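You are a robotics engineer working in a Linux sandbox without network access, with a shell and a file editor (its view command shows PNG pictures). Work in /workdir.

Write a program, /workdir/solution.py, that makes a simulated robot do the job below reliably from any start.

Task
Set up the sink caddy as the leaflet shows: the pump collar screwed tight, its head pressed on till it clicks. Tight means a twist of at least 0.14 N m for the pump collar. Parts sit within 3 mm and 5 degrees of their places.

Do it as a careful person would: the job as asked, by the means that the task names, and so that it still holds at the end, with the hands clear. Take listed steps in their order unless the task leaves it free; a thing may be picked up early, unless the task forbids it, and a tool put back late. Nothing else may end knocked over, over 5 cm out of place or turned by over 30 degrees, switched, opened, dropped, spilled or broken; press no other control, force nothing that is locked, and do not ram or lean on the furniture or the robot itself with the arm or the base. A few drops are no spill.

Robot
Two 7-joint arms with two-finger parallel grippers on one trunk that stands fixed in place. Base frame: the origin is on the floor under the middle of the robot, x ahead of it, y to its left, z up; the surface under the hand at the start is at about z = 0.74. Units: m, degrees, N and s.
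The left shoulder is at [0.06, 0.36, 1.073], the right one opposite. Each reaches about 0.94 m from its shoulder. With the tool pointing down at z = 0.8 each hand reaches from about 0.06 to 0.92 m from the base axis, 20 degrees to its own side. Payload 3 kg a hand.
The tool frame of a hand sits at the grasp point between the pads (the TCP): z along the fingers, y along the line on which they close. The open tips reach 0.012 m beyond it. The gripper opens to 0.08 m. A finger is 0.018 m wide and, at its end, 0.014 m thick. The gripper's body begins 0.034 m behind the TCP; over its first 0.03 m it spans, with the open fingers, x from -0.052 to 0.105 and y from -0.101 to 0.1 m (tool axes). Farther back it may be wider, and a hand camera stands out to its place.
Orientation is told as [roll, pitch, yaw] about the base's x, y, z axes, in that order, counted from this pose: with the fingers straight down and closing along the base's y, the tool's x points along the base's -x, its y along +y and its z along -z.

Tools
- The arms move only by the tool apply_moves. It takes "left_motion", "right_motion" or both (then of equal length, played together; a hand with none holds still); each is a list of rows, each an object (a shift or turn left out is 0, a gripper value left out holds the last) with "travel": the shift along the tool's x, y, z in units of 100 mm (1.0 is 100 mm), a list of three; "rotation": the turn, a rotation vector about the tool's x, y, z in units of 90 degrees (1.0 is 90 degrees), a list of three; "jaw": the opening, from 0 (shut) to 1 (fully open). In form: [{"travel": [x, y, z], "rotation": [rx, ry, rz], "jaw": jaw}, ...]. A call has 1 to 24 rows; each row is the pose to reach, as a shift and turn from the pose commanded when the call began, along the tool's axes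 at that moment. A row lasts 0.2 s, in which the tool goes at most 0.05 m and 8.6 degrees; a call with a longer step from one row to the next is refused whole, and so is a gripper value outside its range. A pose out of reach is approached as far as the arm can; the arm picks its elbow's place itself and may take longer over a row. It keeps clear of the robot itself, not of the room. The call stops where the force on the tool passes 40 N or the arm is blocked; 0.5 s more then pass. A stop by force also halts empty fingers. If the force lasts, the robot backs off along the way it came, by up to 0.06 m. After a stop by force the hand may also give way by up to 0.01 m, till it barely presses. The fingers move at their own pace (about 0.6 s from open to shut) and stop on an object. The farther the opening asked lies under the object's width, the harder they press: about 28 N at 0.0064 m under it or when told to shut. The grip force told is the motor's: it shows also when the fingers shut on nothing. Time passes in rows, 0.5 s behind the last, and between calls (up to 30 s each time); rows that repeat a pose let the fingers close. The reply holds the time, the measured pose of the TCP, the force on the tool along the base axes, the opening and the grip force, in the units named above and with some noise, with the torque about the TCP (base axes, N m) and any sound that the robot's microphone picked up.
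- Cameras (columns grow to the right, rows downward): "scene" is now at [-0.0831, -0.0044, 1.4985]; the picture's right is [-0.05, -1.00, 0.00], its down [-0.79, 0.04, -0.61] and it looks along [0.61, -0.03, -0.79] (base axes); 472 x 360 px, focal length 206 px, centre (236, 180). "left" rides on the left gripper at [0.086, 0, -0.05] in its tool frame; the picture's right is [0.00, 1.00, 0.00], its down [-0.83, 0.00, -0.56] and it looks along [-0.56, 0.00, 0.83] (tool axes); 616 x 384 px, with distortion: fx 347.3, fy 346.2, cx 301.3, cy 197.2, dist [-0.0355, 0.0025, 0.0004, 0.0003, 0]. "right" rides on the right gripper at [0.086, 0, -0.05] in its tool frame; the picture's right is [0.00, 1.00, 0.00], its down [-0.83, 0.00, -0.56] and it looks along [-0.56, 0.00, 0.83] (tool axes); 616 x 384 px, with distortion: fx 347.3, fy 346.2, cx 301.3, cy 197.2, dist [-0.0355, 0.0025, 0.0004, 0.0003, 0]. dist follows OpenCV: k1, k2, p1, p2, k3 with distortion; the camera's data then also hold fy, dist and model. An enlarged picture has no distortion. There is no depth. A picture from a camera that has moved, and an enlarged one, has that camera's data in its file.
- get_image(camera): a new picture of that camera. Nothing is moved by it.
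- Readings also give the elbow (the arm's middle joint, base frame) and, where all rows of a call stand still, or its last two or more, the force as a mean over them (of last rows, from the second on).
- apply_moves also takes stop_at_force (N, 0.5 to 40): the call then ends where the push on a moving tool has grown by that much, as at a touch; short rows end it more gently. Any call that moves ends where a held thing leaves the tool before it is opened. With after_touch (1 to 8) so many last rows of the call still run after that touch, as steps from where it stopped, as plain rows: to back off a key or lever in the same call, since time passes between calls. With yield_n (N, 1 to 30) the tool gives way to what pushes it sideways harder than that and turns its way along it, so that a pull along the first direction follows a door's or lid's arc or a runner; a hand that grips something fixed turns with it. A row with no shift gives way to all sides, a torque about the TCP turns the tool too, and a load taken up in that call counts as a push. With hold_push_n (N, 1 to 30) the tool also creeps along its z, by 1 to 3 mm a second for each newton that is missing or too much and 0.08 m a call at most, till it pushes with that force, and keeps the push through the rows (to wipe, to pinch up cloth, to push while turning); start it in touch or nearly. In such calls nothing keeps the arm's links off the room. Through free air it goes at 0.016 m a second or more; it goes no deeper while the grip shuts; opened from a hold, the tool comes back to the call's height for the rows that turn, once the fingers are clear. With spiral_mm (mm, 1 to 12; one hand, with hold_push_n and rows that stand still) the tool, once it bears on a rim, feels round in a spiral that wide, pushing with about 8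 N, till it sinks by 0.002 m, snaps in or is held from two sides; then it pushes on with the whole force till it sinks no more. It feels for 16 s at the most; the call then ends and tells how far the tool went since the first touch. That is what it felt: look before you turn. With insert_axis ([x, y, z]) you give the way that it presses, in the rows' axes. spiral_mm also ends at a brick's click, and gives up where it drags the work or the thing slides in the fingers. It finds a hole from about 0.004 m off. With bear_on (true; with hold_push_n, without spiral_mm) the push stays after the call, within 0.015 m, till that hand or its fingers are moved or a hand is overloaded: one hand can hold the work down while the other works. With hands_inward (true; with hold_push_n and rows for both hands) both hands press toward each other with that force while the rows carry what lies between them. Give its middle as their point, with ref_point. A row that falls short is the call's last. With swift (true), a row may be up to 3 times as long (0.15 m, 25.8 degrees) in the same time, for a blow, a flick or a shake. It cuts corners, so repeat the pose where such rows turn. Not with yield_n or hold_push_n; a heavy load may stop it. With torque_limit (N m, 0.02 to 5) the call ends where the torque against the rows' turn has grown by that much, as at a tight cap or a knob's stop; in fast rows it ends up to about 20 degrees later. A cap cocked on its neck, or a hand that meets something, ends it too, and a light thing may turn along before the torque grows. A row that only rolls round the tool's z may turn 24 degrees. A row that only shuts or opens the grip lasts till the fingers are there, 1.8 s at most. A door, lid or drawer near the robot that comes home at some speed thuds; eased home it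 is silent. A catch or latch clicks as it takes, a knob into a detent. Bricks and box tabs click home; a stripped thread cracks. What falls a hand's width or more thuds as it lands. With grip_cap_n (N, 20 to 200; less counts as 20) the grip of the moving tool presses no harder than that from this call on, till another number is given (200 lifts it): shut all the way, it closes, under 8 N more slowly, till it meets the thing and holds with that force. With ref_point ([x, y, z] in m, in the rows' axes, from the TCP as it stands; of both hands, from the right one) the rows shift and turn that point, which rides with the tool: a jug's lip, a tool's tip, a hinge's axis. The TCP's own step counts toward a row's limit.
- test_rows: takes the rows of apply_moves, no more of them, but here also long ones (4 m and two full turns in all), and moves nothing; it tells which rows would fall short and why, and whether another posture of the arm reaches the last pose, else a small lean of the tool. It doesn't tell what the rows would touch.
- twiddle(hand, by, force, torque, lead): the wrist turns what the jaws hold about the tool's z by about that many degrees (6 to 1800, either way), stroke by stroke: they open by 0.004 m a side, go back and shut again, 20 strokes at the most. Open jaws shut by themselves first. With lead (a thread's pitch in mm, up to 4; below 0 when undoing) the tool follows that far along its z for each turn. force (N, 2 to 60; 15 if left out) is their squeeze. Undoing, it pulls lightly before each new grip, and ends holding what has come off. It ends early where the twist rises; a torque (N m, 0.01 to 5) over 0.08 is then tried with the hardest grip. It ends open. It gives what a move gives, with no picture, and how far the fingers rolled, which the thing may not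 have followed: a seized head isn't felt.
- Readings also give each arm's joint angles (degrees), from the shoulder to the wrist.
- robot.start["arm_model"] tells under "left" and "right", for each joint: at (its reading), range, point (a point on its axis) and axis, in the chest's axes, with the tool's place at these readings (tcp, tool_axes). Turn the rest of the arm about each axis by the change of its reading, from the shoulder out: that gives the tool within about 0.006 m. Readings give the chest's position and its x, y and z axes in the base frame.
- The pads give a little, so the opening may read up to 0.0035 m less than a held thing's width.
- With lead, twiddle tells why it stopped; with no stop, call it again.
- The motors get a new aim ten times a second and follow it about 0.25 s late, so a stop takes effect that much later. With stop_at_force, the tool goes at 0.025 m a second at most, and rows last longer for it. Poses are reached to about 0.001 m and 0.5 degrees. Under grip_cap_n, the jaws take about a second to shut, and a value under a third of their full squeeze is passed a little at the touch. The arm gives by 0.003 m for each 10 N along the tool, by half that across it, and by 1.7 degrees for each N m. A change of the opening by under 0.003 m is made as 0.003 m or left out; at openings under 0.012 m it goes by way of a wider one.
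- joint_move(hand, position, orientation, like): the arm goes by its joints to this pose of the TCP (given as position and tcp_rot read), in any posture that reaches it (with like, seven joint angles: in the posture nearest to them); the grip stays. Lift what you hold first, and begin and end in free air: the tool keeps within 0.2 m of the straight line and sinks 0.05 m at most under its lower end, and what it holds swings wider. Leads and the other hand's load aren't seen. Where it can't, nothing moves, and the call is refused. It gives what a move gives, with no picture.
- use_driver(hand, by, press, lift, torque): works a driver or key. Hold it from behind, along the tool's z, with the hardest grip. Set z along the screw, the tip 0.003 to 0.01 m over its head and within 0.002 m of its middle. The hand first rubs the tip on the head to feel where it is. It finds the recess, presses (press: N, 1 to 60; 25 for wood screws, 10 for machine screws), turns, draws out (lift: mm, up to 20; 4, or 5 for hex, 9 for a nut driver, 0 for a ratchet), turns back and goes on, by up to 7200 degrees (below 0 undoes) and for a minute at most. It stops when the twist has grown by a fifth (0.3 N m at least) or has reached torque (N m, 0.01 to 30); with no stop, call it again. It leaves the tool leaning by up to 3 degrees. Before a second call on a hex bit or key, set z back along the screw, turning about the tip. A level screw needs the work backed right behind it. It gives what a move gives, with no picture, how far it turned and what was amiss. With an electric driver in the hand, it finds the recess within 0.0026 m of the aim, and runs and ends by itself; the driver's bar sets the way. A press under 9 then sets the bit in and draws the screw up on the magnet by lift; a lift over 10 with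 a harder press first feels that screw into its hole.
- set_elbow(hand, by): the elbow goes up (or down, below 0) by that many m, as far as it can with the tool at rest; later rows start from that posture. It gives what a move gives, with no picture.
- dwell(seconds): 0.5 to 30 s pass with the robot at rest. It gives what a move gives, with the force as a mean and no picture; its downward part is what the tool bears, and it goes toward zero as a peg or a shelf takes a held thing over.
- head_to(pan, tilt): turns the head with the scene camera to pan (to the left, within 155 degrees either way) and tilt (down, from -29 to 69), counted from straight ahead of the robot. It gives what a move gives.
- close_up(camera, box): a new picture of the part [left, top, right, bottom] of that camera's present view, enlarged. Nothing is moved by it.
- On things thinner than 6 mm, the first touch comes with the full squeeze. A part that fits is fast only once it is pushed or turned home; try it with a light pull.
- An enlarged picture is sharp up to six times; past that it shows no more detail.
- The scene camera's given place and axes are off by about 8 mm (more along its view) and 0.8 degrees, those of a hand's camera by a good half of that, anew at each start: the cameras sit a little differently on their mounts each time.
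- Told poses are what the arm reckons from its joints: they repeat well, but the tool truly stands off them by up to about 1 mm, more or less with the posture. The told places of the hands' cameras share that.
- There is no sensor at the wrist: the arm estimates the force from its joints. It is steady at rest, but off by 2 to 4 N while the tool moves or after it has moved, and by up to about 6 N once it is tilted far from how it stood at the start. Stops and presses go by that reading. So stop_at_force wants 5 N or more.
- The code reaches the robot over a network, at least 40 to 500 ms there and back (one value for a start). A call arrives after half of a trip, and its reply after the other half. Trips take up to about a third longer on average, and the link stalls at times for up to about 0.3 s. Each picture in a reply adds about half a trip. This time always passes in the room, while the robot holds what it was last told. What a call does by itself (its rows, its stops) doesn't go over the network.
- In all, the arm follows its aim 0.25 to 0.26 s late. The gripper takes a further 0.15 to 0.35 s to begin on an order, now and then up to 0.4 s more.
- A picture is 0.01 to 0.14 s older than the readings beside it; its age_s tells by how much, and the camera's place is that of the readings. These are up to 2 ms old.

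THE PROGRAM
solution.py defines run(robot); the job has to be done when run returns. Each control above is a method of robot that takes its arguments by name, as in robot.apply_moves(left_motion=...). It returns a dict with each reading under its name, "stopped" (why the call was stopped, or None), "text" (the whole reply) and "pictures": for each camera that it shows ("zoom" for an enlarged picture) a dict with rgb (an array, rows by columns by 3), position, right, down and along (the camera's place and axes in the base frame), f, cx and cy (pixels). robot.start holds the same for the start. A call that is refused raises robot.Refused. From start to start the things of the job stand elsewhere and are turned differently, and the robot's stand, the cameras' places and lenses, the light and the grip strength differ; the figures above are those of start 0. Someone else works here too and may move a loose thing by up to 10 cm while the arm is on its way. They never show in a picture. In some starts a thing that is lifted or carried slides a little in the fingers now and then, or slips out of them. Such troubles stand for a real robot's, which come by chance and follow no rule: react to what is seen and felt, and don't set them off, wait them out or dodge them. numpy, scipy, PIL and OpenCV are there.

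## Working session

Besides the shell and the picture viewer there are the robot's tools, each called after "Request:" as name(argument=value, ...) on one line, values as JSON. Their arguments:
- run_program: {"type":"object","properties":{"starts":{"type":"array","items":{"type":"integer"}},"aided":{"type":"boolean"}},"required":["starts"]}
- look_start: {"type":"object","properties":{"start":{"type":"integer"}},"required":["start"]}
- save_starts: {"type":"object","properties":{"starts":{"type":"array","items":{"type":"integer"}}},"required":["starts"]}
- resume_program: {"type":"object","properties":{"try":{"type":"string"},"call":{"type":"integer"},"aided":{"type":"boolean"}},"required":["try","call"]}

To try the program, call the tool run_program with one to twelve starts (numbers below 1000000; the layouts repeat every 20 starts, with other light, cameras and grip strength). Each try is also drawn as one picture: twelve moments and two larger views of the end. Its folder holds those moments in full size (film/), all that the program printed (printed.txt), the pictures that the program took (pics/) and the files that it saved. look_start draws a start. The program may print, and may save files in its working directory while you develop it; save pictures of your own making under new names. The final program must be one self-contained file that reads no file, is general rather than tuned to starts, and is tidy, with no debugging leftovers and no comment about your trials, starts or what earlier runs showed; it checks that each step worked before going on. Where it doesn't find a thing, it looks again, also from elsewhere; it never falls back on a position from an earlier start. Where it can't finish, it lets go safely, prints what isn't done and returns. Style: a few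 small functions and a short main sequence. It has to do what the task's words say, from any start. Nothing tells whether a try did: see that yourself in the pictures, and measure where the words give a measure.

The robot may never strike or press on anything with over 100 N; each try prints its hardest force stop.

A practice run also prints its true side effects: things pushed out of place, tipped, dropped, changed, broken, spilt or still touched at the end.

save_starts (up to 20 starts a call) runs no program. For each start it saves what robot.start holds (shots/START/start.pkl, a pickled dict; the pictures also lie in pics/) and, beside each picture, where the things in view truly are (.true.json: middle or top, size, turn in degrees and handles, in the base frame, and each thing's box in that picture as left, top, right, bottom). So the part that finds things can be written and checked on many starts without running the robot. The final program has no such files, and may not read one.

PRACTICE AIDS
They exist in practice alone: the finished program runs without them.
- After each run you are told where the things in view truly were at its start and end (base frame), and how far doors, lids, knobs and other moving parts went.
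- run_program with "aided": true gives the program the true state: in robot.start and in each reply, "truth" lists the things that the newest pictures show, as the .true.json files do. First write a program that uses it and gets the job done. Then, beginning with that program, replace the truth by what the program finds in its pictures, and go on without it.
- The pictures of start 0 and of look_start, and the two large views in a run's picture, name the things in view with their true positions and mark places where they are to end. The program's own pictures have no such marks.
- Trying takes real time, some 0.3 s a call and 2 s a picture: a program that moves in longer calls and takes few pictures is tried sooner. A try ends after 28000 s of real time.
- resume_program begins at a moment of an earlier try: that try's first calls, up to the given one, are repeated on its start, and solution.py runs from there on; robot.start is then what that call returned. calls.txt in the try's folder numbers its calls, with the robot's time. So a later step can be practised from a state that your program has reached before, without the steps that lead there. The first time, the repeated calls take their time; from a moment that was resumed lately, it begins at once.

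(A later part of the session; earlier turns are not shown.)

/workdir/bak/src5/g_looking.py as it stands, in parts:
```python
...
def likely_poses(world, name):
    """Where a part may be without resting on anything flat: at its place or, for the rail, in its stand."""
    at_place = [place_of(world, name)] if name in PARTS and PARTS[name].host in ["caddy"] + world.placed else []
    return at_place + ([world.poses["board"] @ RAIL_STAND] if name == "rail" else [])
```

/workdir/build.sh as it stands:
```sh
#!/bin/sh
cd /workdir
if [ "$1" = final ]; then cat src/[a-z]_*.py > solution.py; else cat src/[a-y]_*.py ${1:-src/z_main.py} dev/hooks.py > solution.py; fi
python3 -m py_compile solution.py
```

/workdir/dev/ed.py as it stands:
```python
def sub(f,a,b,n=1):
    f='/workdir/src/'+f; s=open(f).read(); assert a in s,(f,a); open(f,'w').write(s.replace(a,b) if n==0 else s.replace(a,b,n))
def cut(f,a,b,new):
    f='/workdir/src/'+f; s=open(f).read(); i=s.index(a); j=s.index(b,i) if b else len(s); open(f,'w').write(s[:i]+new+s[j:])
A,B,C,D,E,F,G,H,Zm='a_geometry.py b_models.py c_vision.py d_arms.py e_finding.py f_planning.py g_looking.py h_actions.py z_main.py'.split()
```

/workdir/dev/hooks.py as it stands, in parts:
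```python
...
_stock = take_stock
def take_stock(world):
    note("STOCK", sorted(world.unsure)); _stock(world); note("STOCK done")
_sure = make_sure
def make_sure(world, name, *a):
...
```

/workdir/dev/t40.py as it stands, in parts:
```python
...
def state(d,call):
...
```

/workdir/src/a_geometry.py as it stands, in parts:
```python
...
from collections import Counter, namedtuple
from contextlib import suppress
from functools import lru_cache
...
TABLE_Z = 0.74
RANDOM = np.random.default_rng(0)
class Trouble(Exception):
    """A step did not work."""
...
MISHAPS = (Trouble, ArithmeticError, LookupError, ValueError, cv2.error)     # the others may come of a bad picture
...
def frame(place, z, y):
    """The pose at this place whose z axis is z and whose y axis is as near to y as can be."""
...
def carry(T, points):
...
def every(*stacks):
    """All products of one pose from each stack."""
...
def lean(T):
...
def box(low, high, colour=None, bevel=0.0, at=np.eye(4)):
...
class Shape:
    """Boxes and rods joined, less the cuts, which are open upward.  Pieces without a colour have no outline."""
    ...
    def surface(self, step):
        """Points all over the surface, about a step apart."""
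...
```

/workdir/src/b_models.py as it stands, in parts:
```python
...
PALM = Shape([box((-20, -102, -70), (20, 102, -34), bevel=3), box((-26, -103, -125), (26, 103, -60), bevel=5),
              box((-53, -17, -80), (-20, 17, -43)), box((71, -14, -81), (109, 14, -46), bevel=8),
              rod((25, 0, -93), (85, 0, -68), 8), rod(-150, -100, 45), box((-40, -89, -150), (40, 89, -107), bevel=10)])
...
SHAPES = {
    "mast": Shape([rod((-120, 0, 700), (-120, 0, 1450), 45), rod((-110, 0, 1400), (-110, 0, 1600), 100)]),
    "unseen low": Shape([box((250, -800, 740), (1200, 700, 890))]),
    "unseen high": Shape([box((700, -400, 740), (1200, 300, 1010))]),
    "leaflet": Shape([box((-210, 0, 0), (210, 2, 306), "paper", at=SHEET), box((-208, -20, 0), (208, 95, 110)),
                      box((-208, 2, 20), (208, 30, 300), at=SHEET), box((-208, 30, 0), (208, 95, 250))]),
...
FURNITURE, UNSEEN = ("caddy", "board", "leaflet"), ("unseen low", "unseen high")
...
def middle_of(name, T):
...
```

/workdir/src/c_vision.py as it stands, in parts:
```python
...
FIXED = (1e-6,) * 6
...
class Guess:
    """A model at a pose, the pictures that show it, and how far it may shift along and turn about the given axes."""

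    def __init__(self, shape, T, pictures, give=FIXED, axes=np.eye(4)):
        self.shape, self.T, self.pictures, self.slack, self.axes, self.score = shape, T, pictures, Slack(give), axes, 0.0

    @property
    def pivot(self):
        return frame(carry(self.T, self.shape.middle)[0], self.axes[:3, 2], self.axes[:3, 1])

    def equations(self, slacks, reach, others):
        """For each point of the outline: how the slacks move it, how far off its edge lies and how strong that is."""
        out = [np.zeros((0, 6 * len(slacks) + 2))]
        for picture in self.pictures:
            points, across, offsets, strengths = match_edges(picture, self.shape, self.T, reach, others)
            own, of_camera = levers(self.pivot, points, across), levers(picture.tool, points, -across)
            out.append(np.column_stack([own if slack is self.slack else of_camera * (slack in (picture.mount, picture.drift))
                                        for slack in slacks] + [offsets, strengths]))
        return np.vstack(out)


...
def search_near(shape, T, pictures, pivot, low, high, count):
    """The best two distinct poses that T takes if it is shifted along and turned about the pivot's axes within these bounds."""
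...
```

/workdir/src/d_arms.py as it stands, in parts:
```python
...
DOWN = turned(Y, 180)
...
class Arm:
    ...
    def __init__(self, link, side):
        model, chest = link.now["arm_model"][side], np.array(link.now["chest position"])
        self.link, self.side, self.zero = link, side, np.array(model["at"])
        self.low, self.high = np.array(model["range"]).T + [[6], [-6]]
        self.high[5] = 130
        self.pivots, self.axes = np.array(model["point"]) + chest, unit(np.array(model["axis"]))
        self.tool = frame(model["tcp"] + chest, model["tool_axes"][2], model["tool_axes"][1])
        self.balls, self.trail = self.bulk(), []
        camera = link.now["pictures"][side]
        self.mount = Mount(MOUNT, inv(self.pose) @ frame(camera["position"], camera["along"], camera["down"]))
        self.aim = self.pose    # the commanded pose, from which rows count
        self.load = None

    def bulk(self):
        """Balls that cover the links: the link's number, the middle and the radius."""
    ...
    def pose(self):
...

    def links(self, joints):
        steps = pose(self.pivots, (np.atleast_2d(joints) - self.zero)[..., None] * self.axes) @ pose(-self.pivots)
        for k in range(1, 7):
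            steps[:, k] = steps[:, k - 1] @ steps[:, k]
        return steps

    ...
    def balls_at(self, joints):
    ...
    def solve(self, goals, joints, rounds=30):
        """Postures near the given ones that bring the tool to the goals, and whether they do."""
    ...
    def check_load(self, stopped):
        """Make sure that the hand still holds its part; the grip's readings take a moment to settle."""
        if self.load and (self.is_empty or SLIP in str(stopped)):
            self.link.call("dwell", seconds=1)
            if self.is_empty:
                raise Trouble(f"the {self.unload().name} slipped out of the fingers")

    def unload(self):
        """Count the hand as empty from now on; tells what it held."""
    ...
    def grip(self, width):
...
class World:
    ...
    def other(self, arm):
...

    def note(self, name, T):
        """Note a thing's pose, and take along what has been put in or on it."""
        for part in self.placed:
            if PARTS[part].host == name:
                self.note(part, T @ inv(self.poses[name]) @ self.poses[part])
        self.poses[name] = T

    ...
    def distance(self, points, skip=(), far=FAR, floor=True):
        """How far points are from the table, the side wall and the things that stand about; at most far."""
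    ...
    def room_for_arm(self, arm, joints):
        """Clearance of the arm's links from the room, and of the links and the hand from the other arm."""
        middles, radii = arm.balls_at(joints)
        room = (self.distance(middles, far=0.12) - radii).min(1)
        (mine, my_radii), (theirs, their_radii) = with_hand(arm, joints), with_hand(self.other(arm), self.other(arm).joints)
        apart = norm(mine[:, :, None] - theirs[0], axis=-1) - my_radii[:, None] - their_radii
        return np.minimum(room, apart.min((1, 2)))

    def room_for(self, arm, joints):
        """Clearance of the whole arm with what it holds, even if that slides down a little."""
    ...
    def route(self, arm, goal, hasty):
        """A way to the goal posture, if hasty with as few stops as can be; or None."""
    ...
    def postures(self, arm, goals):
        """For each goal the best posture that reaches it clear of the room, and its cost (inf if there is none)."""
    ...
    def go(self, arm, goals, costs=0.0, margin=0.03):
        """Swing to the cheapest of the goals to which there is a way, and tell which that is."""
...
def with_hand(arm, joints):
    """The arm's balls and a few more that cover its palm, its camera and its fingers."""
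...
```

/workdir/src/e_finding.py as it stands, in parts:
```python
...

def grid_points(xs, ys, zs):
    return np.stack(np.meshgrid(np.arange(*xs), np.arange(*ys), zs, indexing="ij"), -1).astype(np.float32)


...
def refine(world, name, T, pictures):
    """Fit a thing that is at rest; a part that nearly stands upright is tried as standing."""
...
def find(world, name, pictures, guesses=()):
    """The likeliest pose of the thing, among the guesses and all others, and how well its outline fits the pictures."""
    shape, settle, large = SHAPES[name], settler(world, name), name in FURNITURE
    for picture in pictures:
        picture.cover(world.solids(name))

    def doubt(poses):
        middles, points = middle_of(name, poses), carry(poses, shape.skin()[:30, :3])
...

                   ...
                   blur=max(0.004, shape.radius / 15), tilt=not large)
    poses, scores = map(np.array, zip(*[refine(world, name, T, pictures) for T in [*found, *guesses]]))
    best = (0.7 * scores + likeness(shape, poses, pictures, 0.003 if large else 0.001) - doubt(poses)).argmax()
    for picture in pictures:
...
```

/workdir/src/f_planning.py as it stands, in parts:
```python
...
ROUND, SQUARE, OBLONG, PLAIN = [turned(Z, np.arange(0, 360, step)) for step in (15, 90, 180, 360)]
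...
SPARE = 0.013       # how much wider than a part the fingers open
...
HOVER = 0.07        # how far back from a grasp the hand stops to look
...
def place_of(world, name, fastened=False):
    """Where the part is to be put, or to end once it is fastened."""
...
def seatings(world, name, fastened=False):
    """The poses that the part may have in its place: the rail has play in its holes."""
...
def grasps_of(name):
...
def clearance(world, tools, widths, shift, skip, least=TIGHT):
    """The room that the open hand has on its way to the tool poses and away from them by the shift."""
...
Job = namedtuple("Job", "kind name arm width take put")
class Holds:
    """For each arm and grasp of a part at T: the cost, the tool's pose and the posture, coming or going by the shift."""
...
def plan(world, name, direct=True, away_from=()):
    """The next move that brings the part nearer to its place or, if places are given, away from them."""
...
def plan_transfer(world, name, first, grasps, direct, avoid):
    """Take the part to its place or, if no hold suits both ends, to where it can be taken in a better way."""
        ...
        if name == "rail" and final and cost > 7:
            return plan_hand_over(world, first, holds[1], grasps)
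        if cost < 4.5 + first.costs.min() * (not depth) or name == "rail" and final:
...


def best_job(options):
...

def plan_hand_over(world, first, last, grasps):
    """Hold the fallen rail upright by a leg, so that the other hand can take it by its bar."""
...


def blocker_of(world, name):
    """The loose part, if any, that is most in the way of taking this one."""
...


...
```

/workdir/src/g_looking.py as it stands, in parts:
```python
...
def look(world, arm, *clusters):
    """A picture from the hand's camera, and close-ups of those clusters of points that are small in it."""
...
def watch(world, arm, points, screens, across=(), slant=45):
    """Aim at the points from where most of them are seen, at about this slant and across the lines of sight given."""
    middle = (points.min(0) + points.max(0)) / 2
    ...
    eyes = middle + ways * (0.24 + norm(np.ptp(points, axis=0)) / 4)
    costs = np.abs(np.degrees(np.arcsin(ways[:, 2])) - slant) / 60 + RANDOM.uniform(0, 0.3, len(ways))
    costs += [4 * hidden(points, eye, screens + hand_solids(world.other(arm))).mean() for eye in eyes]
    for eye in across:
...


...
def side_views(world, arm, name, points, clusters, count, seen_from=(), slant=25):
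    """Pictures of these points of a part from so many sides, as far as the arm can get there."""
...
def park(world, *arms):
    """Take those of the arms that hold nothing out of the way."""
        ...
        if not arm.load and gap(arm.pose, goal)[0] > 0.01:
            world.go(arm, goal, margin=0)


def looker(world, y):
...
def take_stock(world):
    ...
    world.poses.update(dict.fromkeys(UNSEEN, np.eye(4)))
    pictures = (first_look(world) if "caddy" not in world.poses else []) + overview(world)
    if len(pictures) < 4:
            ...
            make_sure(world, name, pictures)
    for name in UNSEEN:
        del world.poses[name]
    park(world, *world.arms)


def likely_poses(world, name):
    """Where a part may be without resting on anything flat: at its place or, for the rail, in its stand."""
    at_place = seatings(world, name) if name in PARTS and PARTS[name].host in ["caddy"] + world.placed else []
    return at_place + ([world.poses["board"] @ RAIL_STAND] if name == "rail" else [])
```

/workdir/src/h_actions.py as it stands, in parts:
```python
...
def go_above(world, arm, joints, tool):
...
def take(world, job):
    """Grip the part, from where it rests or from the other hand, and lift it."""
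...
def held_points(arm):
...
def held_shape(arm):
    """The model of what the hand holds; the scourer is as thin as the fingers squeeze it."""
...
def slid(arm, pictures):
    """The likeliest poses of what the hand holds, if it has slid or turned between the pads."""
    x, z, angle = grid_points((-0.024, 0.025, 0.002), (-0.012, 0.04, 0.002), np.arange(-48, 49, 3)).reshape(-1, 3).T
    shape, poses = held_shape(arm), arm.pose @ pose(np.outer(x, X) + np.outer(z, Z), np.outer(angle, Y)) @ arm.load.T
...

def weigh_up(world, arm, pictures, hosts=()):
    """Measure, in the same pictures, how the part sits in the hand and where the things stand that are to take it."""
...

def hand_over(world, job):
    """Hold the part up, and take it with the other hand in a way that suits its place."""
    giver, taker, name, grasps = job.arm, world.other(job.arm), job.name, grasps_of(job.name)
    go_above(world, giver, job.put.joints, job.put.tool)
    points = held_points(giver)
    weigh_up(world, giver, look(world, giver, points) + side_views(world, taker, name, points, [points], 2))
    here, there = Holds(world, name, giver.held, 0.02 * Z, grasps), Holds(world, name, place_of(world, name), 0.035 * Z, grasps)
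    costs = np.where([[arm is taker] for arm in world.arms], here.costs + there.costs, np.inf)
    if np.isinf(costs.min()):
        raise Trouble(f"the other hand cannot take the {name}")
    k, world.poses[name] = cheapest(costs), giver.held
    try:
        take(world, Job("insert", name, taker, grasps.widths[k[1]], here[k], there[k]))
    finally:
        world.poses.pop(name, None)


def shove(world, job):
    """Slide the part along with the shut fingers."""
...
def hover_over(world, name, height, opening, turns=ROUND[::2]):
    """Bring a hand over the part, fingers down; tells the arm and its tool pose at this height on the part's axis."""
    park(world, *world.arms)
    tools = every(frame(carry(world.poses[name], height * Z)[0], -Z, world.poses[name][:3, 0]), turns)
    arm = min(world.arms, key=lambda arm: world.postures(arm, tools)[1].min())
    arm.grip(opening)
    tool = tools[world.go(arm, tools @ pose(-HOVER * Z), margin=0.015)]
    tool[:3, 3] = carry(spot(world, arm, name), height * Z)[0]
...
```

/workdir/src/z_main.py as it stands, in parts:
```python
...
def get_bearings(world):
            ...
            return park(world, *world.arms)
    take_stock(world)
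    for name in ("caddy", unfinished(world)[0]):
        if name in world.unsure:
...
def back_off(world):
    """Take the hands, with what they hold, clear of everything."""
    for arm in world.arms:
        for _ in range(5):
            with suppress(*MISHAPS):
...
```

View /workdir/m.png

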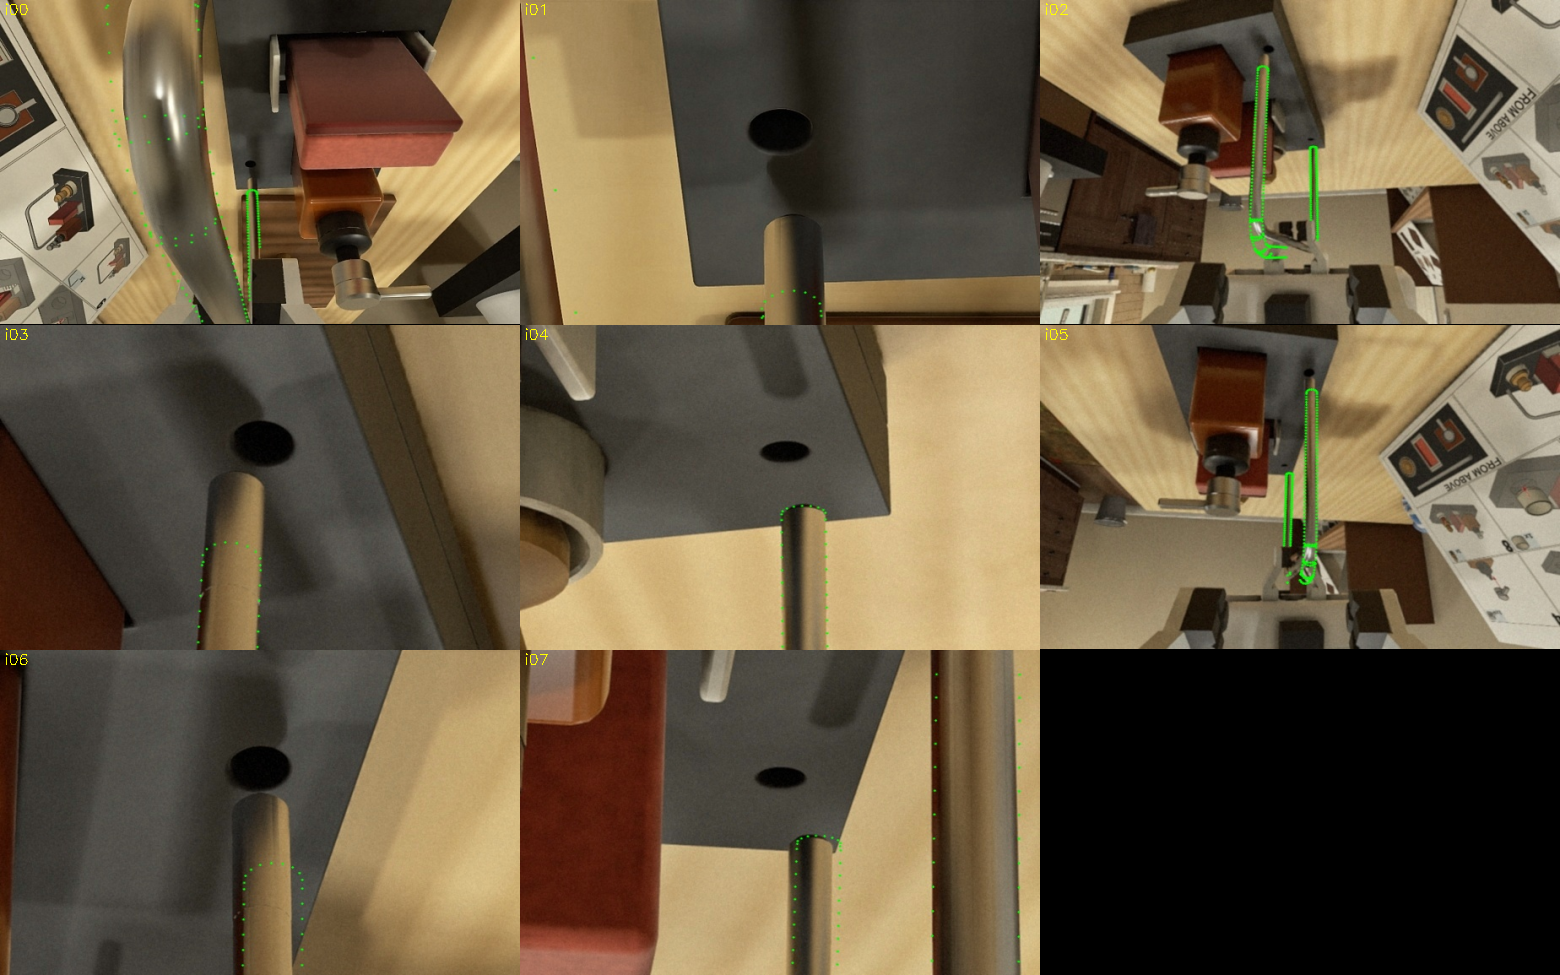

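```bash
cd /workdir/dev; cat t42.py; cat > p18.py <<'E'
from ed import *
# pivot
sub(C,'''    """A model at a pose, the pictures that show it, and how far it may shift along and turn about the given axes."""

    def __init__(self, shape, T, pictures, give=FIXED, axes=np.eye(4)):''','''    """A model at a pose, the pictures that show it, and how far it may shift and turn about its middle or the given axes."""

    def __init__(self, shape, T, pictures, give=FIXED, axes=None):''')
sub(C,'''        return frame(carry(self.T, self.shape.middle)[0], self.axes[:3, 2], self.axes[:3, 1])''','''        return pose(carry(self.T, self.shape.middle)[0]) if self.axes is None else self.axes''')
# find
sub(E,'''    poses, scores = map(np.array, zip(*[refine(world, name, T, pictures) for T in [*found, *guesses]]))
''','''    near = [search_near(shape, T, pictures, pose(middle_of(name, T)), *NEARBY, 6000)[0] for T in guesses if not large]
    poses, scores = map(np.array, zip(*[refine(world, name, T, pictures) for T in [*found, *guesses, *near]]))
''')
sub(E,'''def grid_points(''','''NEARBY = (-0.02, -0.02, -0.012, -8, -8, -8), (0.02, 0.02, 0.024, 8, 8, 8)     # how far a part may be off a guess


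def grid_points(''')
sub(E,'''    """The likeliest pose of the thing, among the guesses and all others,''','''    """The likeliest pose of the thing, at or near the guesses or at rest anywhere,''')
sub(G,'''    at_place = seatings(world, name) if name''','''    at_place = [place_of(world, name)] if name''')
# views
sub(G,'''    costs = np.abs(np.degrees(np.arcsin(ways[:, 2])) - slant) / 60 + RANDOM.uniform(0, 0.3, len(ways))
''','''    areas = np.sqrt((ways @ inv(np.cov(points.T) + 1e-6 * np.eye(3)) * ways).sum(1))
    costs = np.abs(np.degrees(np.arcsin(ways[:, 2])) - slant) / 60 + 3 * (1 - areas / areas.max()) ** 3 + RANDOM.uniform(0, 0.3, len(ways))
''')
sub(G,'''from where most of them are seen, at about this slant and across the lines of sight given.''','''from where most are seen, not edge on, at about this slant and across the lines of sight given.''')
cut(H,'''    x, z, angle = grid_points((-0.024''','''def weigh_up''','''    bounds = np.array((0.024, 0, 0.03, 6 * (arm.load.name == "rail"), 48, 0))
    return search_near(held_shape(arm), arm.held, pictures, arm.pose, -bounds, bounds, 20000)


''')
# slips
sub(D,'''                raise Trouble(f"the {self.unload().name} slipped out of the fingers")''','''                raise Trouble(f"the {self.load.name} slipped out of the fingers")''')
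sub(Zm,'''    """Take the hands, with what they hold, clear of everything."""
    for arm in world.arms:
''','''    """Open a hand that has lost its part, and take the hands, with what they hold, clear of everything."""
    for arm in world.arms:
        with suppress(*MISHAPS):
            if arm.load and arm.is_empty:
                world.poses[arm.load.name] = arm.held
                arm.grip(arm.unload().width + SPARE)
    for arm in world.arms:
''')
E
python3 p18.py; cd ..; ./build.sh
```

```text
from t11 import *
RESTS=dict(bottle=STANDING+ON_SIDE[:1],collar=ON_SIDE[:1],head=[(9,90,9)]+UPENDED,grid=ON_SIDE[2:3]+ON_SIDE[:1]+UPENDED,scourer=ON_SIDE[1:3],cup=STANDING+ON_SIDE[:1]+UPENDED,brush=ON_SIDE[:1],rail=ON_SIDE[:1])
def dropped(seed,n,rest):
    g=np.random.default_rng(seed); w=mkworld(int(g.integers(20)))
    for m in PARTS:
        if m==n: break
        w.poses[m]=place_of(w,m,True); w.placed.append(m)
    a=carry(w.poses.pop(n),SHAPES[n].middle)[0]; b=w.poses['caddy'][:3,3]
    for k in range(2000):
        s=g.uniform(0,1)*(g.random()<0.5)
        T=settler(w,n)((pose(a+s*(b-a)+g.normal(size=3)*(0.025+k*1e-4),(0,0,g.uniform(0,360)))@pose(turn=rest)@pose(-SHAPES[n].middle))[None])[0]
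        p=carry(T,SHAPES[n].surface(0.004)); m=carry(T,SHAPES[n].middle)[0]
        if w.distance(p+0.003*Z,(),0.01).min()>0.001 and (p[:,2].min()<0.741 or w.distance(np.r_[m[:2],0.75][None],(),0.01,floor=False)[0]<0) and m[0]>w.front+0.02: break
    w.poses[n]=T
    return w
def fall(w,n,T):
    ups=every(pose(turn=SOUGHT[n][1]),PARTS[n].turns)[:,2,:3]; u=T[:3,:3]@ups[(ups@T[2,:3]).argmax()]; m=middle_of(n,T)
    R=pose(turn=unit(np.cross(u,Z))*np.degrees(np.arccos(min(u[2],1))))
    return settler(w,n)((pose(m)@R@pose(-m)@T)[None])[0]
def bring(w,n):
    txt=[]; t=time.time()
    for k in range(6):
        try: p=plan(w,n)
        except Trouble as e: txt.append('FAIL %s'%e); break
        h=p.take; r=clearance(w,h.tool[None],p.width,h.shift,(p.name,))[0]
        txt.append('%s %s w%.0f %.0f/%.0f'%(p.name[:3],p.arm.side[0],1000*p.width,180-lean(p.take.tool),180-lean(p.take.tool if p.put.tool is None else p.put.tool))+(' r%.1f'%(1000*r))*int(r<0.007)+' '+p.kind+('' if p.kind=='insert' else '%.0f'%lean(p.put.T))); w.poses[p.name]=fall(w,p.name,p.put.T)
        if p.kind in('insert','hand over'): break
    else: txt.append('FAIL loop')
    return '|'.join(txt)+' %.0fs'%(time.time()-t)
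if __name__=='__main__':
    for n in sys.argv[1].split(','):
        for rest in RESTS[n]:
            for s in eval(sys.argv[2]):
                w=dropped(s,n,rest); m=carry(w.poses[n],SHAPES[n].middle)[0]
                print(n,rest,s,np.round(m,3),bring(w,n),flush=True)
```

```bash
cd /workdir/dev; cat > p19.py <<'E'
from ed import *
sub(A,'from contextlib import suppress','from contextlib import contextmanager, suppress')
sub(D,'''        self.load = None

    def bulk''','''        self.load, self.parked = None, self.joints

    def bulk''')
sub(D,'''    def links(self, joints):''','''    @contextmanager
    def supposed_at(self, joints):
        """Let plans be made as if the arm had this posture."""
        key, real = self.side + "_joint angles", self.joints
        self.link.now[key] = joints
        try:
            yield
        finally:
            self.link.now[key] = real

    def links(self, joints):''')
sub(G,'''            world.go(arm, goal, margin=0)
''','''            world.go(arm, goal, margin=0)
            arm.parked = arm.joints
''')
cut(F,'def plan_hand_over','def blocker_of','''def plan_hand_over(world, first, grasps):
    """Hold the fallen rail upright by a leg, so that the other hand can take it by its bar."""
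    options, by_leg, last = [], np.abs(grasps.tools[:, 0, 1]) > 0.7, last_holds(world, grasps)
    for T in every(pose([(0.45, -0.05, TABLE_Z + 0.1), (0.55, 0.05, TABLE_Z + 0.12), (0.45, 0.15, TABLE_Z + 0.18)]), ROUND[:12:2]):
        if world.distance(carry(T, SHAPES["rail"].surface(0.008)), ("rail",)).min() > 0.04:
            held_up = Holds(world, "rail", T, 0 * Z, grasps)
            costs = np.where(by_leg, first.costs + held_up.costs, np.inf) + (held_up.costs + last.costs).min(1)[::-1, None]
            for side, k in enumerate(costs.argmin(1)):
                options.append((costs[side, k], Job("hand over", "rail", world.arms[side], grasps.widths[k], first[side, k], held_up[side, k])))
    for cost, job in sorted(options, key=lambda option: option[0])[:10]:
        with job.arm.supposed_at(job.put.joints):
            if np.isfinite(cost) and plan_take_over(world, world.other(job.arm), job.put.T):
                return job
    return None


def last_holds(world, grasps):
    """The holds of the rail at its place, for each arm once the other has made room."""
    left, right = world.arms
    with left.supposed_at(left.parked), right.supposed_at(right.parked):
        return Holds(world, "rail", place_of(world, "rail"), 0.035 * Z, grasps)


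def plan_take_over(world, taker, T):
    """Take the rail, which the other hand holds at T, in a way that suits its place."""
    side, grasps = world.arms.index(taker), grasps_of("rail")
    here, there = Holds(world, "rail", T, 0.02 * Z, grasps), last_holds(world, grasps)
    costs = here.costs[side] + there.costs[side]
    k = side, costs.argmin()
    return best_job([(costs.min(), Job("insert", "rail", taker, grasps.widths[k[1]], here[k], there[k]))])


''')
sub(F,'return plan_hand_over(world, first, holds[1], grasps)','return plan_hand_over(world, first, grasps)')
cut(H,'def hand_over','def shove','''def hand_over(world, job):
    """Hold the rail up, and take it with the other hand."""
    giver, taker = job.arm, world.other(job.arm)
    go_above(world, giver, job.put.joints, job.put.tool)
    points = held_points(giver)
    weigh_up(world, giver, look(world, giver, points) + side_views(world, taker, "rail", points, [points], 2))
    second = plan_take_over(world, taker, giver.held)
    if not second:
        raise Trouble("the other hand cannot take the rail")
    world.poses["rail"] = giver.held
    try:
        take(world, second)
    finally:
        world.poses.pop("rail", None)


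''')
E
python3 p19.py; cat > t59.py <<'E'
from t40 import *
for d,c in (('025_start50',1129),('025_start50',1153),('025_start50',1175),('025_start58',1135),('025_start58',1159)):
    w=state(d,c); t=time.time()
    for a,p in zip(w.arms,[(0.3,0.38,1.18),(0.3,-0.5,1.15)]):
        with w.other(a).supposed_at(np.array([0,0,0,130,0,60,0.])): a.parked=w.postures(a,pose(p)@DOWN)[0][0]
        if not a.load: w.link.now[a.side+'_joint angles']=a.parked
    g=[a for a in w.arms if a.load]
    if g: j=plan_take_over(w,w.other(g[0]),g[0].held); print(d,c,'take over',j and (j.arm.side,(inv(j.take.T)@j.take.tool)[:3,2:].T.round(2).tolist()))
    try: p=plan(w,'rail'); print(d,c,p.kind,p.arm.side,p.put.T[:3,3],'%.0f/%.0f'%(180-lean(p.take.tool),180-lean(p.put.tool)),'%.0fs'%(time.time()-t))
    except Trouble as e: print(d,c,e)
E
export OPENBLAS_NUM_THREADS=1; python3 t59.py & python3 t42.py rail "range(8)"; wait; cat t11.py | head -30
```

```text
rail (90, 0, 0) 0 [0.646 0.101 0.756] rai l w8 0/90 hand over0 29s
025_start50 1129 no way to move the rail
025_start50 1153 take over ('right', [[-0.0, 0.5, -0.87], [-0.09, -0.0, 0.08]])
025_start50 1153 hand over left [0.55 0.05 0.86] 75/75 25s
025_start50 1175 take over None
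025_start50 1175 no way to move the rail
025_start58 1135 no way to move the rail
025_start58 1159 take over None
025_start58 1159 no way to move the rail
rail (90, 0, 0) 1 [0.748 0.364 0.756] rai l w0 0/0 shove90|rai l w0 0/0 shove90|rai l w8 0/90 hand over0 143s
rail (90, 0, 0) 2 [0.494 0.275 0.756] rai l w8 0/90 hand over0 18s
rail (90, 0, 0) 3 [0.541 0.219 0.756] rai l w8 15/75 hand over0 20s
rail (90, 0, 0) 4 [0.484 0.216 0.756] rai l w8 0/90 hand over0 19s
rail (90, 0, 0) 5 [0.619 0.167 0.756] rai l w8 29/61 r6.5 hand over0 35s
rail (90, 0, 0) 6 [0.54  0.096 0.756] rai l w8 0/90 r4.4 hand over0 22s
rail (90, 0, 0) 7 [0.673 0.196 0.756] rai l w8 30/60 hand over0 44s
from ref import *
from fake import Fake
def mkworld(i):
    R=refs(i); w=World(Fake(i)); w.poses.update(R); w.wall=R['board'][1,3]+(0.395 if i in(1,14,17) else 0.412); w.front=R['board'][0,3]-0.2
    for a,p in zip(w.arms,[(0.3,0.38,1.18),(0.3,-0.5,1.15)]):
        q,c=w.postures(a,pose(p)@DOWN); w.link.now[a.side+'_joint angles']=q[0]
    return w
if __name__=='__main__':
  for i in eval(sys.argv[1]):
    w=mkworld(i); txt=[]; t=time.time()
    for n in PARTS:
        T=w.poses.pop(n); G=place_of(w,n)
        a=holding_costs(w,n,T,way_out(w,n,T)); b=holding_costs(w,n,G,Z*(PARTS[n][2]+15)/1000,wanted=np.isfinite(a[0]).any((0,1)))
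        tr=Transfer(w,n,a,b); w.poses[n]=G
        txt.append('%s %s%.1f %.0f/%.0f'%(n[:3],tr.arm.side[0],tr.cost,180-lean(tr.take),180-lean(tr.put)) if np.isfinite(tr.cost) else '%s --(%.1f)'%(n[:3].upper(),a[0].min()))
    print(i,'|'.join(txt),'%.0fs'%(time.time()-t),flush=True)
```

```bash
cd /workdir/dev; cat > t59.py <<'E'
from t40 import *
def st(d,c):
    w=state(d,c)
    for n in UNSEEN: w.poses.pop(n,None)
    for a,p in zip(w.arms,[(0.3,0.38,1.18),(0.3,-0.5,1.15)]):
        with w.other(a).supposed_at(np.array([0,0,0,130,0,60,0.])): a.parked=w.postures(a,pose(p)@DOWN)[0][0]
        if not a.load: w.link.now[a.side+'_joint angles']=a.parked
    return w
if __name__=='__main__':
  for d,c in (('025_start50',1153),('025_start50',1175),('025_start58',1159)):
    w=st(d,c); g=[a for a in w.arms if a.load][0]; t=w.other(g); s=w.arms.index(t); G=grasps_of('rail')
    print(d,c,g.side,g.pose[:3,3],g.pose[:3,2],(inv(g.held)@g.pose)[:3,:].T.round(2).tolist(),g.joints.round())
    here,there=Holds(w,'rail',g.held,0.02*Z,G),last_holds(w,G)
    with g.supposed_at(g.parked): free=Holds(w,'rail',g.held,0.02*Z,G)
    print('  finite: here',np.isfinite(here.costs[s]).sum(),'free',np.isfinite(free.costs[s]).sum(),'there',np.isfinite(there.costs).sum(1),'both free',(free.costs+there.costs)[s].min())
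    for k in np.argsort((free.costs+there.costs)[s])[:4]:
        q=free.joints[s,k]; (m,r),(tt,tr)=with_hand(t,q),with_hand(g,g.joints); ap=norm(m[:,:,None]-tt[0],axis=-1)-r[:,None]-tr
        print('   ',(inv(g.held)@free.tools[s,k])[:3,2:].T.ravel().round(2),'%.3f'%ap.min(),np.unravel_index(ap[0].argmin(),ap[0].shape),q.round())
E
export OPENBLAS_NUM_THREADS=1; python3 t59.py
```

```text
025_start50 1153 left [0.6327 0.0128 0.9326] [-0.48   -0.8382 -0.2588] [[-0.0, 0.25, -0.97], [1.0, 0.0, -0.0], [-0.0, -0.97, -0.25], [0.09, 0.01, 0.07]] [  -1.   48.   21.   86.   56.   83. -130.]
  finite: here 19 free 108 there [72 74] both free 0.659411309460328
    [ 0.    0.   -1.   -0.    0.    0.14] -0.003 (np.int64(32), np.int64(20)) [  23.   20.   19.  104.   -8.   57. -105.]
    [ 0.    0.   -1.   -0.    0.    0.14] -0.003 (np.int64(32), np.int64(20)) [  23.   20.   19.  104.   -8.   57. -105.]
    [-0.26  0.   -0.97 -0.    0.    0.14] -0.003 (np.int64(32), np.int64(20)) [  20.   24.   19.   98.    7.   65. -116.]
    [-0.26  0.   -0.97 -0.    0.    0.14] -0.003 (np.int64(32), np.int64(20)) [  20.   24.   19.   98.    7.   65. -116.]
025_start50 1175 left [ 0.5397 -0.0538  0.9145] [-0.0078 -0.907  -0.421 ] [[-0.01, 0.42, -0.91], [1.0, -0.01, -0.01], [-0.01, -0.91, -0.42], [0.09, -0.0, 0.07]] [   3.   28.   30.  120.   92.   42. -141.]
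  finite: here 29 free 126 there [72 74] both free 0.5810573791489866
    [-0.   -0.   -1.    0.    0.    0.14] -0.020 (np.int64(33), np.int64(20)) [ 19.  -1.  19. 135.   1.  46.  38.]
    [-0.   -0.   -1.    0.    0.    0.14] -0.020 (np.int64(33), np.int64(20)) [ 19.  -1.  19. 135.   1.  46.  38.]
    [-0.26  0.   -0.97  0.    0.    0.14] -0.021 (np.int64(33), np.int64(20)) [  2.   6.  34. 126.   6.  62.  33.]
    [-0.26 -0.   -0.97  0.    0.    0.14] -0.021 (np.int64(33), np.int64(20)) [  2.   6.  34. 126.   6.  62.  33.]
025_start58 1159 right [0.6312 0.0894 0.9371] [-0.3535  0.6138 -0.7059] [[0.01, 0.7, -0.72], [1.0, 0.0, 0.01], [0.01, -0.72, -0.7], [-0.09, 0.01, 0.08]] [ -4.  52.  45.  84.  14.  56. -99.]
  finite: here 27 free 132 there [42 72] both free 1.3687690393990082
    [ 0.5  -0.   -0.87  0.    0.    0.14] -0.041 (np.int64(28), np.int64(29)) [  11.   19.   15.  104.   20.   75. -132.]
    [ 0.5   0.   -0.87  0.    0.    0.14] -0.041 (np.int64(28), np.int64(29)) [  11.   19.   15.  104.   20.   75. -132.]
    [ 0.26  0.   -0.97 -0.02  0.    0.14] -0.040 (np.int64(29), np.int64(13)) [  14.   16.   14.  108.   10.   64. -128.]
    [ 0.26 -0.   -0.97 -0.02  0.    0.14] -0.040 (np.int64(29), np.int64(13)) [  14.   16.   14.  108.   10.   64. -128.]
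```

```bash
cd /workdir/dev; cat > p20.py <<'E'
from ed import *
sub(B,'''    "unseen low"''','''    "hand": Shape(PALM.pieces + [box((-10, -19, -22), (10, 19, 12)), box((-11, -30, -36), (11, 30, -8))]),
    "unseen low"''')
sub(D,'''    def note(self, name, T):''','''    @contextmanager
    def minding(self, poses):
        """Count these things as standing in the room for a while."""
        self.poses.update(poses)
        try:
            yield
        finally:
            for name in poses:
                self.poses.pop(name, None)

    def note(self, name, T):''')
sub(D,'''        room = (self.distance(middles, far=0.12) - radii).min(1)
        (mine, my_radii), (theirs, their_radii) = with_hand(arm, joints), with_hand(self.other(arm), self.other(arm).joints)
''','''        room, other = (self.distance(middles, far=0.12) - radii).min(1), self.other(arm)
        mine, my_radii = with_hand(arm, joints)
        theirs, their_radii = other.balls_at(other.joints) if "hand" in self.poses else with_hand(other, other.joints)
''')
sub(F,'''        with job.arm.supposed_at(job.put.joints):
            if np.isfinite(cost) and plan_take_over(world, world.other(job.arm), job.put.T):''','''        with job.arm.supposed_at(job.put.joints), world.minding({"hand": job.put.tool}):
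            if np.isfinite(cost) and plan_take_over(world, world.other(job.arm), job.put.T, last):''')
sub(F,'''last_holds(world, grasps)
    for T in''','''last_holds(world, grasps)
    for T in''')
cut(F,'def plan_take_over','def blocker_of','''def plan_take_over(world, taker, T, last):
    """Take the rail, which the other hand holds at T, in a way that suits the last holds."""
    side, grasps = world.arms.index(taker), grasps_of("rail")
    here = Holds(world, "rail", T, 0.02 * Z, grasps)
    costs = here.costs[side] + last.costs[side, :len(grasps.tools)]
    k = side, costs.argmin()
    return best_job([(costs.min(), Job("insert", "rail", taker, grasps.widths[k[1]], here[k], last[k]))])


''')
sub(F,'return plan_hand_over(world, first, grasps)','return plan_hand_over(world, first, grasps) or plan_transfer(world, name, first, grasps, direct, [first.T[:3, 3]])')
cut(H,'''    second = plan_take_over''','def shove','''    last = last_holds(world, grasps_of("rail"))
    with world.minding({"rail": giver.held, "hand": giver.pose}):
        second = plan_take_over(world, taker, giver.held, last)
        if not second:
            raise Trouble("the other hand cannot take the rail")
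        take(world, second)


''')
cut(G,'def take_stock','    pictures = (first_look','''def take_stock(world):
    """Look over the table, and find whatever is not yet known, no longer where it was, or next to such a part."""
''')
sub(G,'''    for name in UNSEEN:
        del world.poses[name]
    park(world, *world.arms)
''','')
sub(Zm,'''    take_stock(world)
''','''    park(world, *world.arms)
    with world.minding(dict.fromkeys(UNSEEN, np.eye(4))):
        take_stock(world)
    park(world, *world.arms)
''')
E
python3 p20.py; cat > t60.py <<'E'
from t59 import *
for d,c in (('025_start50',1129),('025_start50',1153),('025_start50',1175),('025_start58',1135),('025_start58',1159)):
    w=st(d,c); t=time.time(); g=[a for a in w.arms if a.load]
    if g:
        last=last_holds(w,grasps_of('rail'))
        with w.minding({'rail':g[0].held,'hand':g[0].pose}):
            j=plan_take_over(w,w.other(g[0]),g[0].held,last); print(d,c,'take over',j and (j.arm.side,(inv(j.take.T)@j.take.tool)[:3,2:].T.round(2).tolist()))
            if j:
                w.link.now[j.arm.side+'_gripper_width']=0.021; q=j.arm.solve(j.take.tool@pose(-HOVER*Z),j.take.joints)[0][0]; r=w.route(j.arm,q,True); print('   route',r and len(r),w.room_for(j.arm,q))
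    try: p=plan(w,'rail'); print(d,c,p.kind,p.arm.side,p.put.T[:3,3],'%.0f/%.0f'%(180-lean(p.take.tool),180-lean(p.put.tool)),'%.0fs'%(time.time()-t))
    except Trouble as e: print(d,c,e)
E
sed -i "s/q,c=w.postures(a,pose(p)@DOWN); w.link.now\[a.side+'_joint angles'\]=q\[0\]/q,c=w.postures(a,pose(p)@DOWN); a.parked=w.link.now[a.side+'_joint angles']=q[0]/" t11.py
export OPENBLAS_NUM_THREADS=1; python3 t60.py & python3 t42.py rail "range(8,20)"; wait
```

```text
rail (90, 0, 0) 8 [0.516 0.145 0.756] rai l w8 28/63 hand over0 34s
rail (90, 0, 0) 9 [0.572 0.258 0.756] rai l w8 15/75 hand over0 20s
rail (90, 0, 0) 10 [ 0.546 -0.112  0.778] rai r w0 20/20 shove90|rai l w0 40/40 r4.9 shove90|rai r w8 45/45 r5.7 hand over0 33s
rail (90, 0, 0) 11 [0.609 0.271 0.756] rai l w8 31/59 hand over0 33s
025_start50 1129 hand over left [0.45 0.15 0.92] 13/75 20s
025_start50 1153 take over ('right', [[-0.0, 0.5, -0.87], [-0.09, -0.0, 0.08]])
   route 1 [0.022]
025_start50 1153 hand over left [0.55 0.05 0.86] 75/75 22s
025_start50 1175 take over ('right', [[0.0, 0.5, -0.87], [-0.09, -0.0, 0.08]])
   route 1 [0.022]
025_start50 1175 set down left [ 0.5055 -0.261   0.7784] 65/30 24s
025_start58 1135 hand over right [0.45 0.15 0.92] 51/45 28s
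025_start58 1159 take over None
025_start58 1159 hand over right [0.45 0.15 0.92] 45/46 31s
rail (90, 0, 0) 12 [0.637 0.251 0.756] rai l w8 16/74 hand over0 31s
rail (90, 0, 0) 13 [0.668 0.293 0.756] rai l w8 15/75 hand over0 27s
rail (90, 0, 0) 14 [ 0.63  -0.054  0.778] rai r w8 15/15 set down90|rai r w8 15/75 hand over0 53s
rail (90, 0, 0) 15 [0.629 0.114 0.756] rai l w8 0/90 r6.8 hand over0 26s
rail (90, 0, 0) 16 [0.613 0.187 0.756] rai l w8 15/75 hand over0 20s
rail (90, 0, 0) 17 [0.483 0.257 0.756] rai l w8 0/90 hand over0 23s
rail (90, 0, 0) 18 [0.669 0.164 0.756] rai l w8 15/75 hand over0 29s
rail (90, 0, 0) 19 [ 0.551 -0.176  0.778] FAIL no way to move the rail 4s
```

```bash
cd /workdir/dev; cat > t61.py <<'E'
from t59 import *
for d,c in (('025_start50',1153),):
    w=st(d,c); g=[a for a in w.arms if a.load][0]; t=w.other(g); s=w.arms.index(t); G=grasps_of('rail'); last=last_holds(w,G)
    with g.supposed_at(g.parked): free=Holds(w,'rail',g.held,0.02*Z,G)
    with w.minding({'rail':g.held,'hand':g.pose}):
        here=Holds(w,'rail',g.held,0.02*Z,G)
        for k in np.argsort((free.costs+last.costs)[s])[:12:2]:
            q=free.joints[s,k]; (m,r),(tt,tr)=with_hand(t,q),g.balls_at(g.joints); ap=norm(m[:,:,None]-tt[0],axis=-1)-r[:,None]-tr
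            print('   ',(inv(g.held)@free.tools[s,k])[:3,2:].T.ravel().round(2),'%.3f'%ap.min(),np.unravel_index(ap[0].argmin(),ap[0].shape),here.costs[s,k],clearance(w,free.tools[s,k][None],0.008,0.02*Z,('rail',)),w.room_for_arm(t,q))
    print(carry(inv(g.pose),g.balls_at(g.joints)[0][0])[11:].round(3))
E
export OPENBLAS_NUM_THREADS=1; python3 t61.py
```

```text
    [ 0.    0.   -1.   -0.    0.    0.14] 0.007 (np.int64(21), np.int64(14)) inf [0.012] [0.0075]
    [-0.26  0.   -0.97 -0.    0.    0.14] 0.009 (np.int64(21), np.int64(14)) inf [0.012] [0.0087]
    [-0.26  0.   -0.97 -0.    0.    0.14] 0.009 (np.int64(29), np.int64(14)) inf [0.012] [0.0087]
    [ 0.    0.   -1.   -0.    0.    0.15] 0.005 (np.int64(21), np.int64(14)) inf [0.012] [0.0047]
    [-0.5   0.   -0.87 -0.    0.    0.14] 0.004 (np.int64(29), np.int64(11)) inf [0.012] [0.0041]
    [-0.5   0.   -0.87 -0.    0.    0.14] 0.004 (np.int64(21), np.int64(11)) inf [0.012] [0.0041]
[[-0.11  -0.023 -0.207]
 [-0.056 -0.067 -0.207]
 [-0.002 -0.112 -0.207]
 [-0.154 -0.076 -0.216]
 [-0.1   -0.121 -0.216]
 [-0.046 -0.166 -0.216]
 [ 0.     0.    -0.16 ]
 [ 0.     0.    -0.2  ]
 [ 0.     0.    -0.24 ]]
```

```bash
cd /workdir/dev; cat > p21.py <<'E'
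from ed import *
cut(F,'''    for cost, job in sorted(options, key=lambda option: option[0])[:10]:''','def last_holds','''    options = sorted(filter(lambda option: np.isfinite(option[0]), options), key=lambda option: option[0])[:12]
    for k, (cost, job) in enumerate(options):
        with job.arm.supposed_at(job.put.joints), world.minding({"hand": job.put.tool}):
            options[k] = cost + plan_take_over(world, world.other(job.arm), job.put.T, last)[0], job
    return best_job(options)


''')
sub(F,'''    """Take the rail, which the other hand holds at T, in a way that suits the last holds."""''','''    """The cost and the job of taking the rail, which the other hand holds at T, in a way that suits the last holds."""''')
sub(F,'''    return best_job([(costs.min(), Job("insert", "rail", taker, grasps.widths[k[1]], here[k], last[k]))])''','''    return costs.min(), Job("insert", "rail", taker, grasps.widths[k[1]], here[k], last[k])''')
sub(H,'''        second = plan_take_over(world, taker, giver.held, last)
        if not second:''','''        cost, second = plan_take_over(world, taker, giver.held, last)
        if np.isinf(cost):''')
E
python3 p21.py; cd ..; for f in runs/01[7-9]*/log.txt runs/02*/log.txt; do awk -v f=$(basename $(dirname $f)) '/PLAN/{n=$4} / jaw /{t=$1; x=$0; sub(/.* p \[/,"",x); sub(/\].*/,"",x)} /left the tool/{y=$0; sub(/.* p \[/,"",y); sub(/\].*/,"",y); printf "%s %s %s %.0fs from %s to %s %s\n", f,n,$3,$1-t,x,y,($0~/thud/?"thud":"")}' $f; done | sed -e 's/, /,/g'
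```

```text
018_start11 scourer apply 0s from 0.4295,-0.4107,0.8129 to 0.4295,-0.4107,0.8129 
018_start8 grid joint 9s from 0.403,0.3481,0.7856 to 0.3981,0.0508,0.8471 
022_start0 scourer apply 0s from 0.5052,0.2448,0.8243 to 0.5052,0.2448,0.8243 
022_start0 scourer apply 1s from 0.432,-0.3702,0.8127 to 0.4324,-0.3704,0.8463 
022_start1 head joint 4s from 0.7048,0.0155,0.766 to 0.7045,0.0015,0.8543 
022_start3 collar apply 2s from 0.485,-0.3536,0.7565 to 0.4851,-0.3537,0.8313 
022_start3 collar apply 2s from 0.4865,-0.3793,0.7569 to 0.4866,-0.379,0.8321 
022_start3 collar apply 2s from 0.476,-0.3534,0.756 to 0.4752,-0.3533,0.8307 
022_start3 scourer apply 1s from 0.5545,0.2955,0.8245 to 0.5545,0.2951,0.826 
022_start3 brush apply 2s from 0.4072,0.3701,0.7623 to 0.4078,0.3705,0.8275 
022_start5 scourer apply 0s from 0.5546,0.245,0.825 to 0.5546,0.245,0.825 
022_start5 scourer apply 0s from 0.481,-0.4102,0.8131 to 0.4806,-0.4099,0.8163 
022_start5 scourer apply 2s from 0.48,-0.4109,0.8122 to 0.4791,-0.4105,0.8868 
022_start5 scourer apply 0s from 0.4786,-0.3557,0.7927 to 0.4786,-0.3557,0.7927 
022_start7 scourer apply 0s from 0.5045,0.2952,0.8243 to 0.5045,0.2952,0.8243 
022_start8 scourer apply 0s from 0.4548,0.2446,0.825 to 0.4548,0.2446,0.825 
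022_start8 scourer apply 1s from 0.4552,0.2425,0.8242 to 0.4559,0.2432,0.8699 
022_start8 scourer apply 0s from 0.4016,-0.41,0.8122 to 0.4016,-0.41,0.8122 
022_start9 scourer apply 1s from 0.6368,0.3448,0.824 to 0.6364,0.3447,0.8362 
022_start9 scourer apply 2s from 0.5805,-0.31,0.8135 to 0.5802,-0.3102,0.8871 
022_start9 scourer apply 0s from 0.5783,-0.31,0.8125 to 0.5783,-0.31,0.8125 
022_start9 scourer apply 1s from 0.5815,-0.3093,0.8129 to 0.5808,-0.3095,0.8461 
022_start9 scourer apply 1s from 0.5818,-0.3097,0.8135 to 0.582,-0.3099,0.8427 
022_start9 scourer joint 54s from 0.5818,-0.3097,0.8135 to 0.5177,0.0452,1.1389 
022_start9 scourer TROUBLE 54s from 0.5818,-0.3097,0.8135 to 1287.1 #726 TROUBLE the left arm was stopped (right hand): the held thing left the tool; the commanded pose is now the measured one 
025_start47 scourer apply 0s from 0.4314,-0.3509,0.8128 to 0.4314,-0.3509,0.8128 
025_start48 scourer apply 3s from 0.4542,0.2457,0.8245 to 0.4541,0.2446,0.8281 
025_start50 head apply 3s from 0.4321,0.0805,0.7665 to 0.4065,0.0911,0.8338 
025_start50 head apply 3s from 0.4617,0.0838,0.7685 to 0.461,0.0846,0.8296 
025_start50 rail apply 3s from 0.6044,0.33,0.8874 to 0.6048,0.3301,0.9532 
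025_start50 rail joint 7s from 0.6,0.3311,0.896 to 0.6514,0.0328,0.9666 thud
025_start55 collar apply 4s from 0.4389,0.4907,0.7558 to 0.4387,0.4907,0.8309 
025_start57 scourer apply 0s from 0.558,0.2636,0.8247 to 0.558,0.2636,0.8247 
025_start57 scourer apply 0s from 0.4809,-0.4095,0.8132 to 0.4809,-0.4095,0.8132 
025_start58 rail apply 3s from 0.6548,0.232,0.8873 to 0.654,0.2315,0.961 
025_start58 rail apply 51s from 0.6556,0.2306,0.8963 to 0.6702,-0.2265,0.8941 
```

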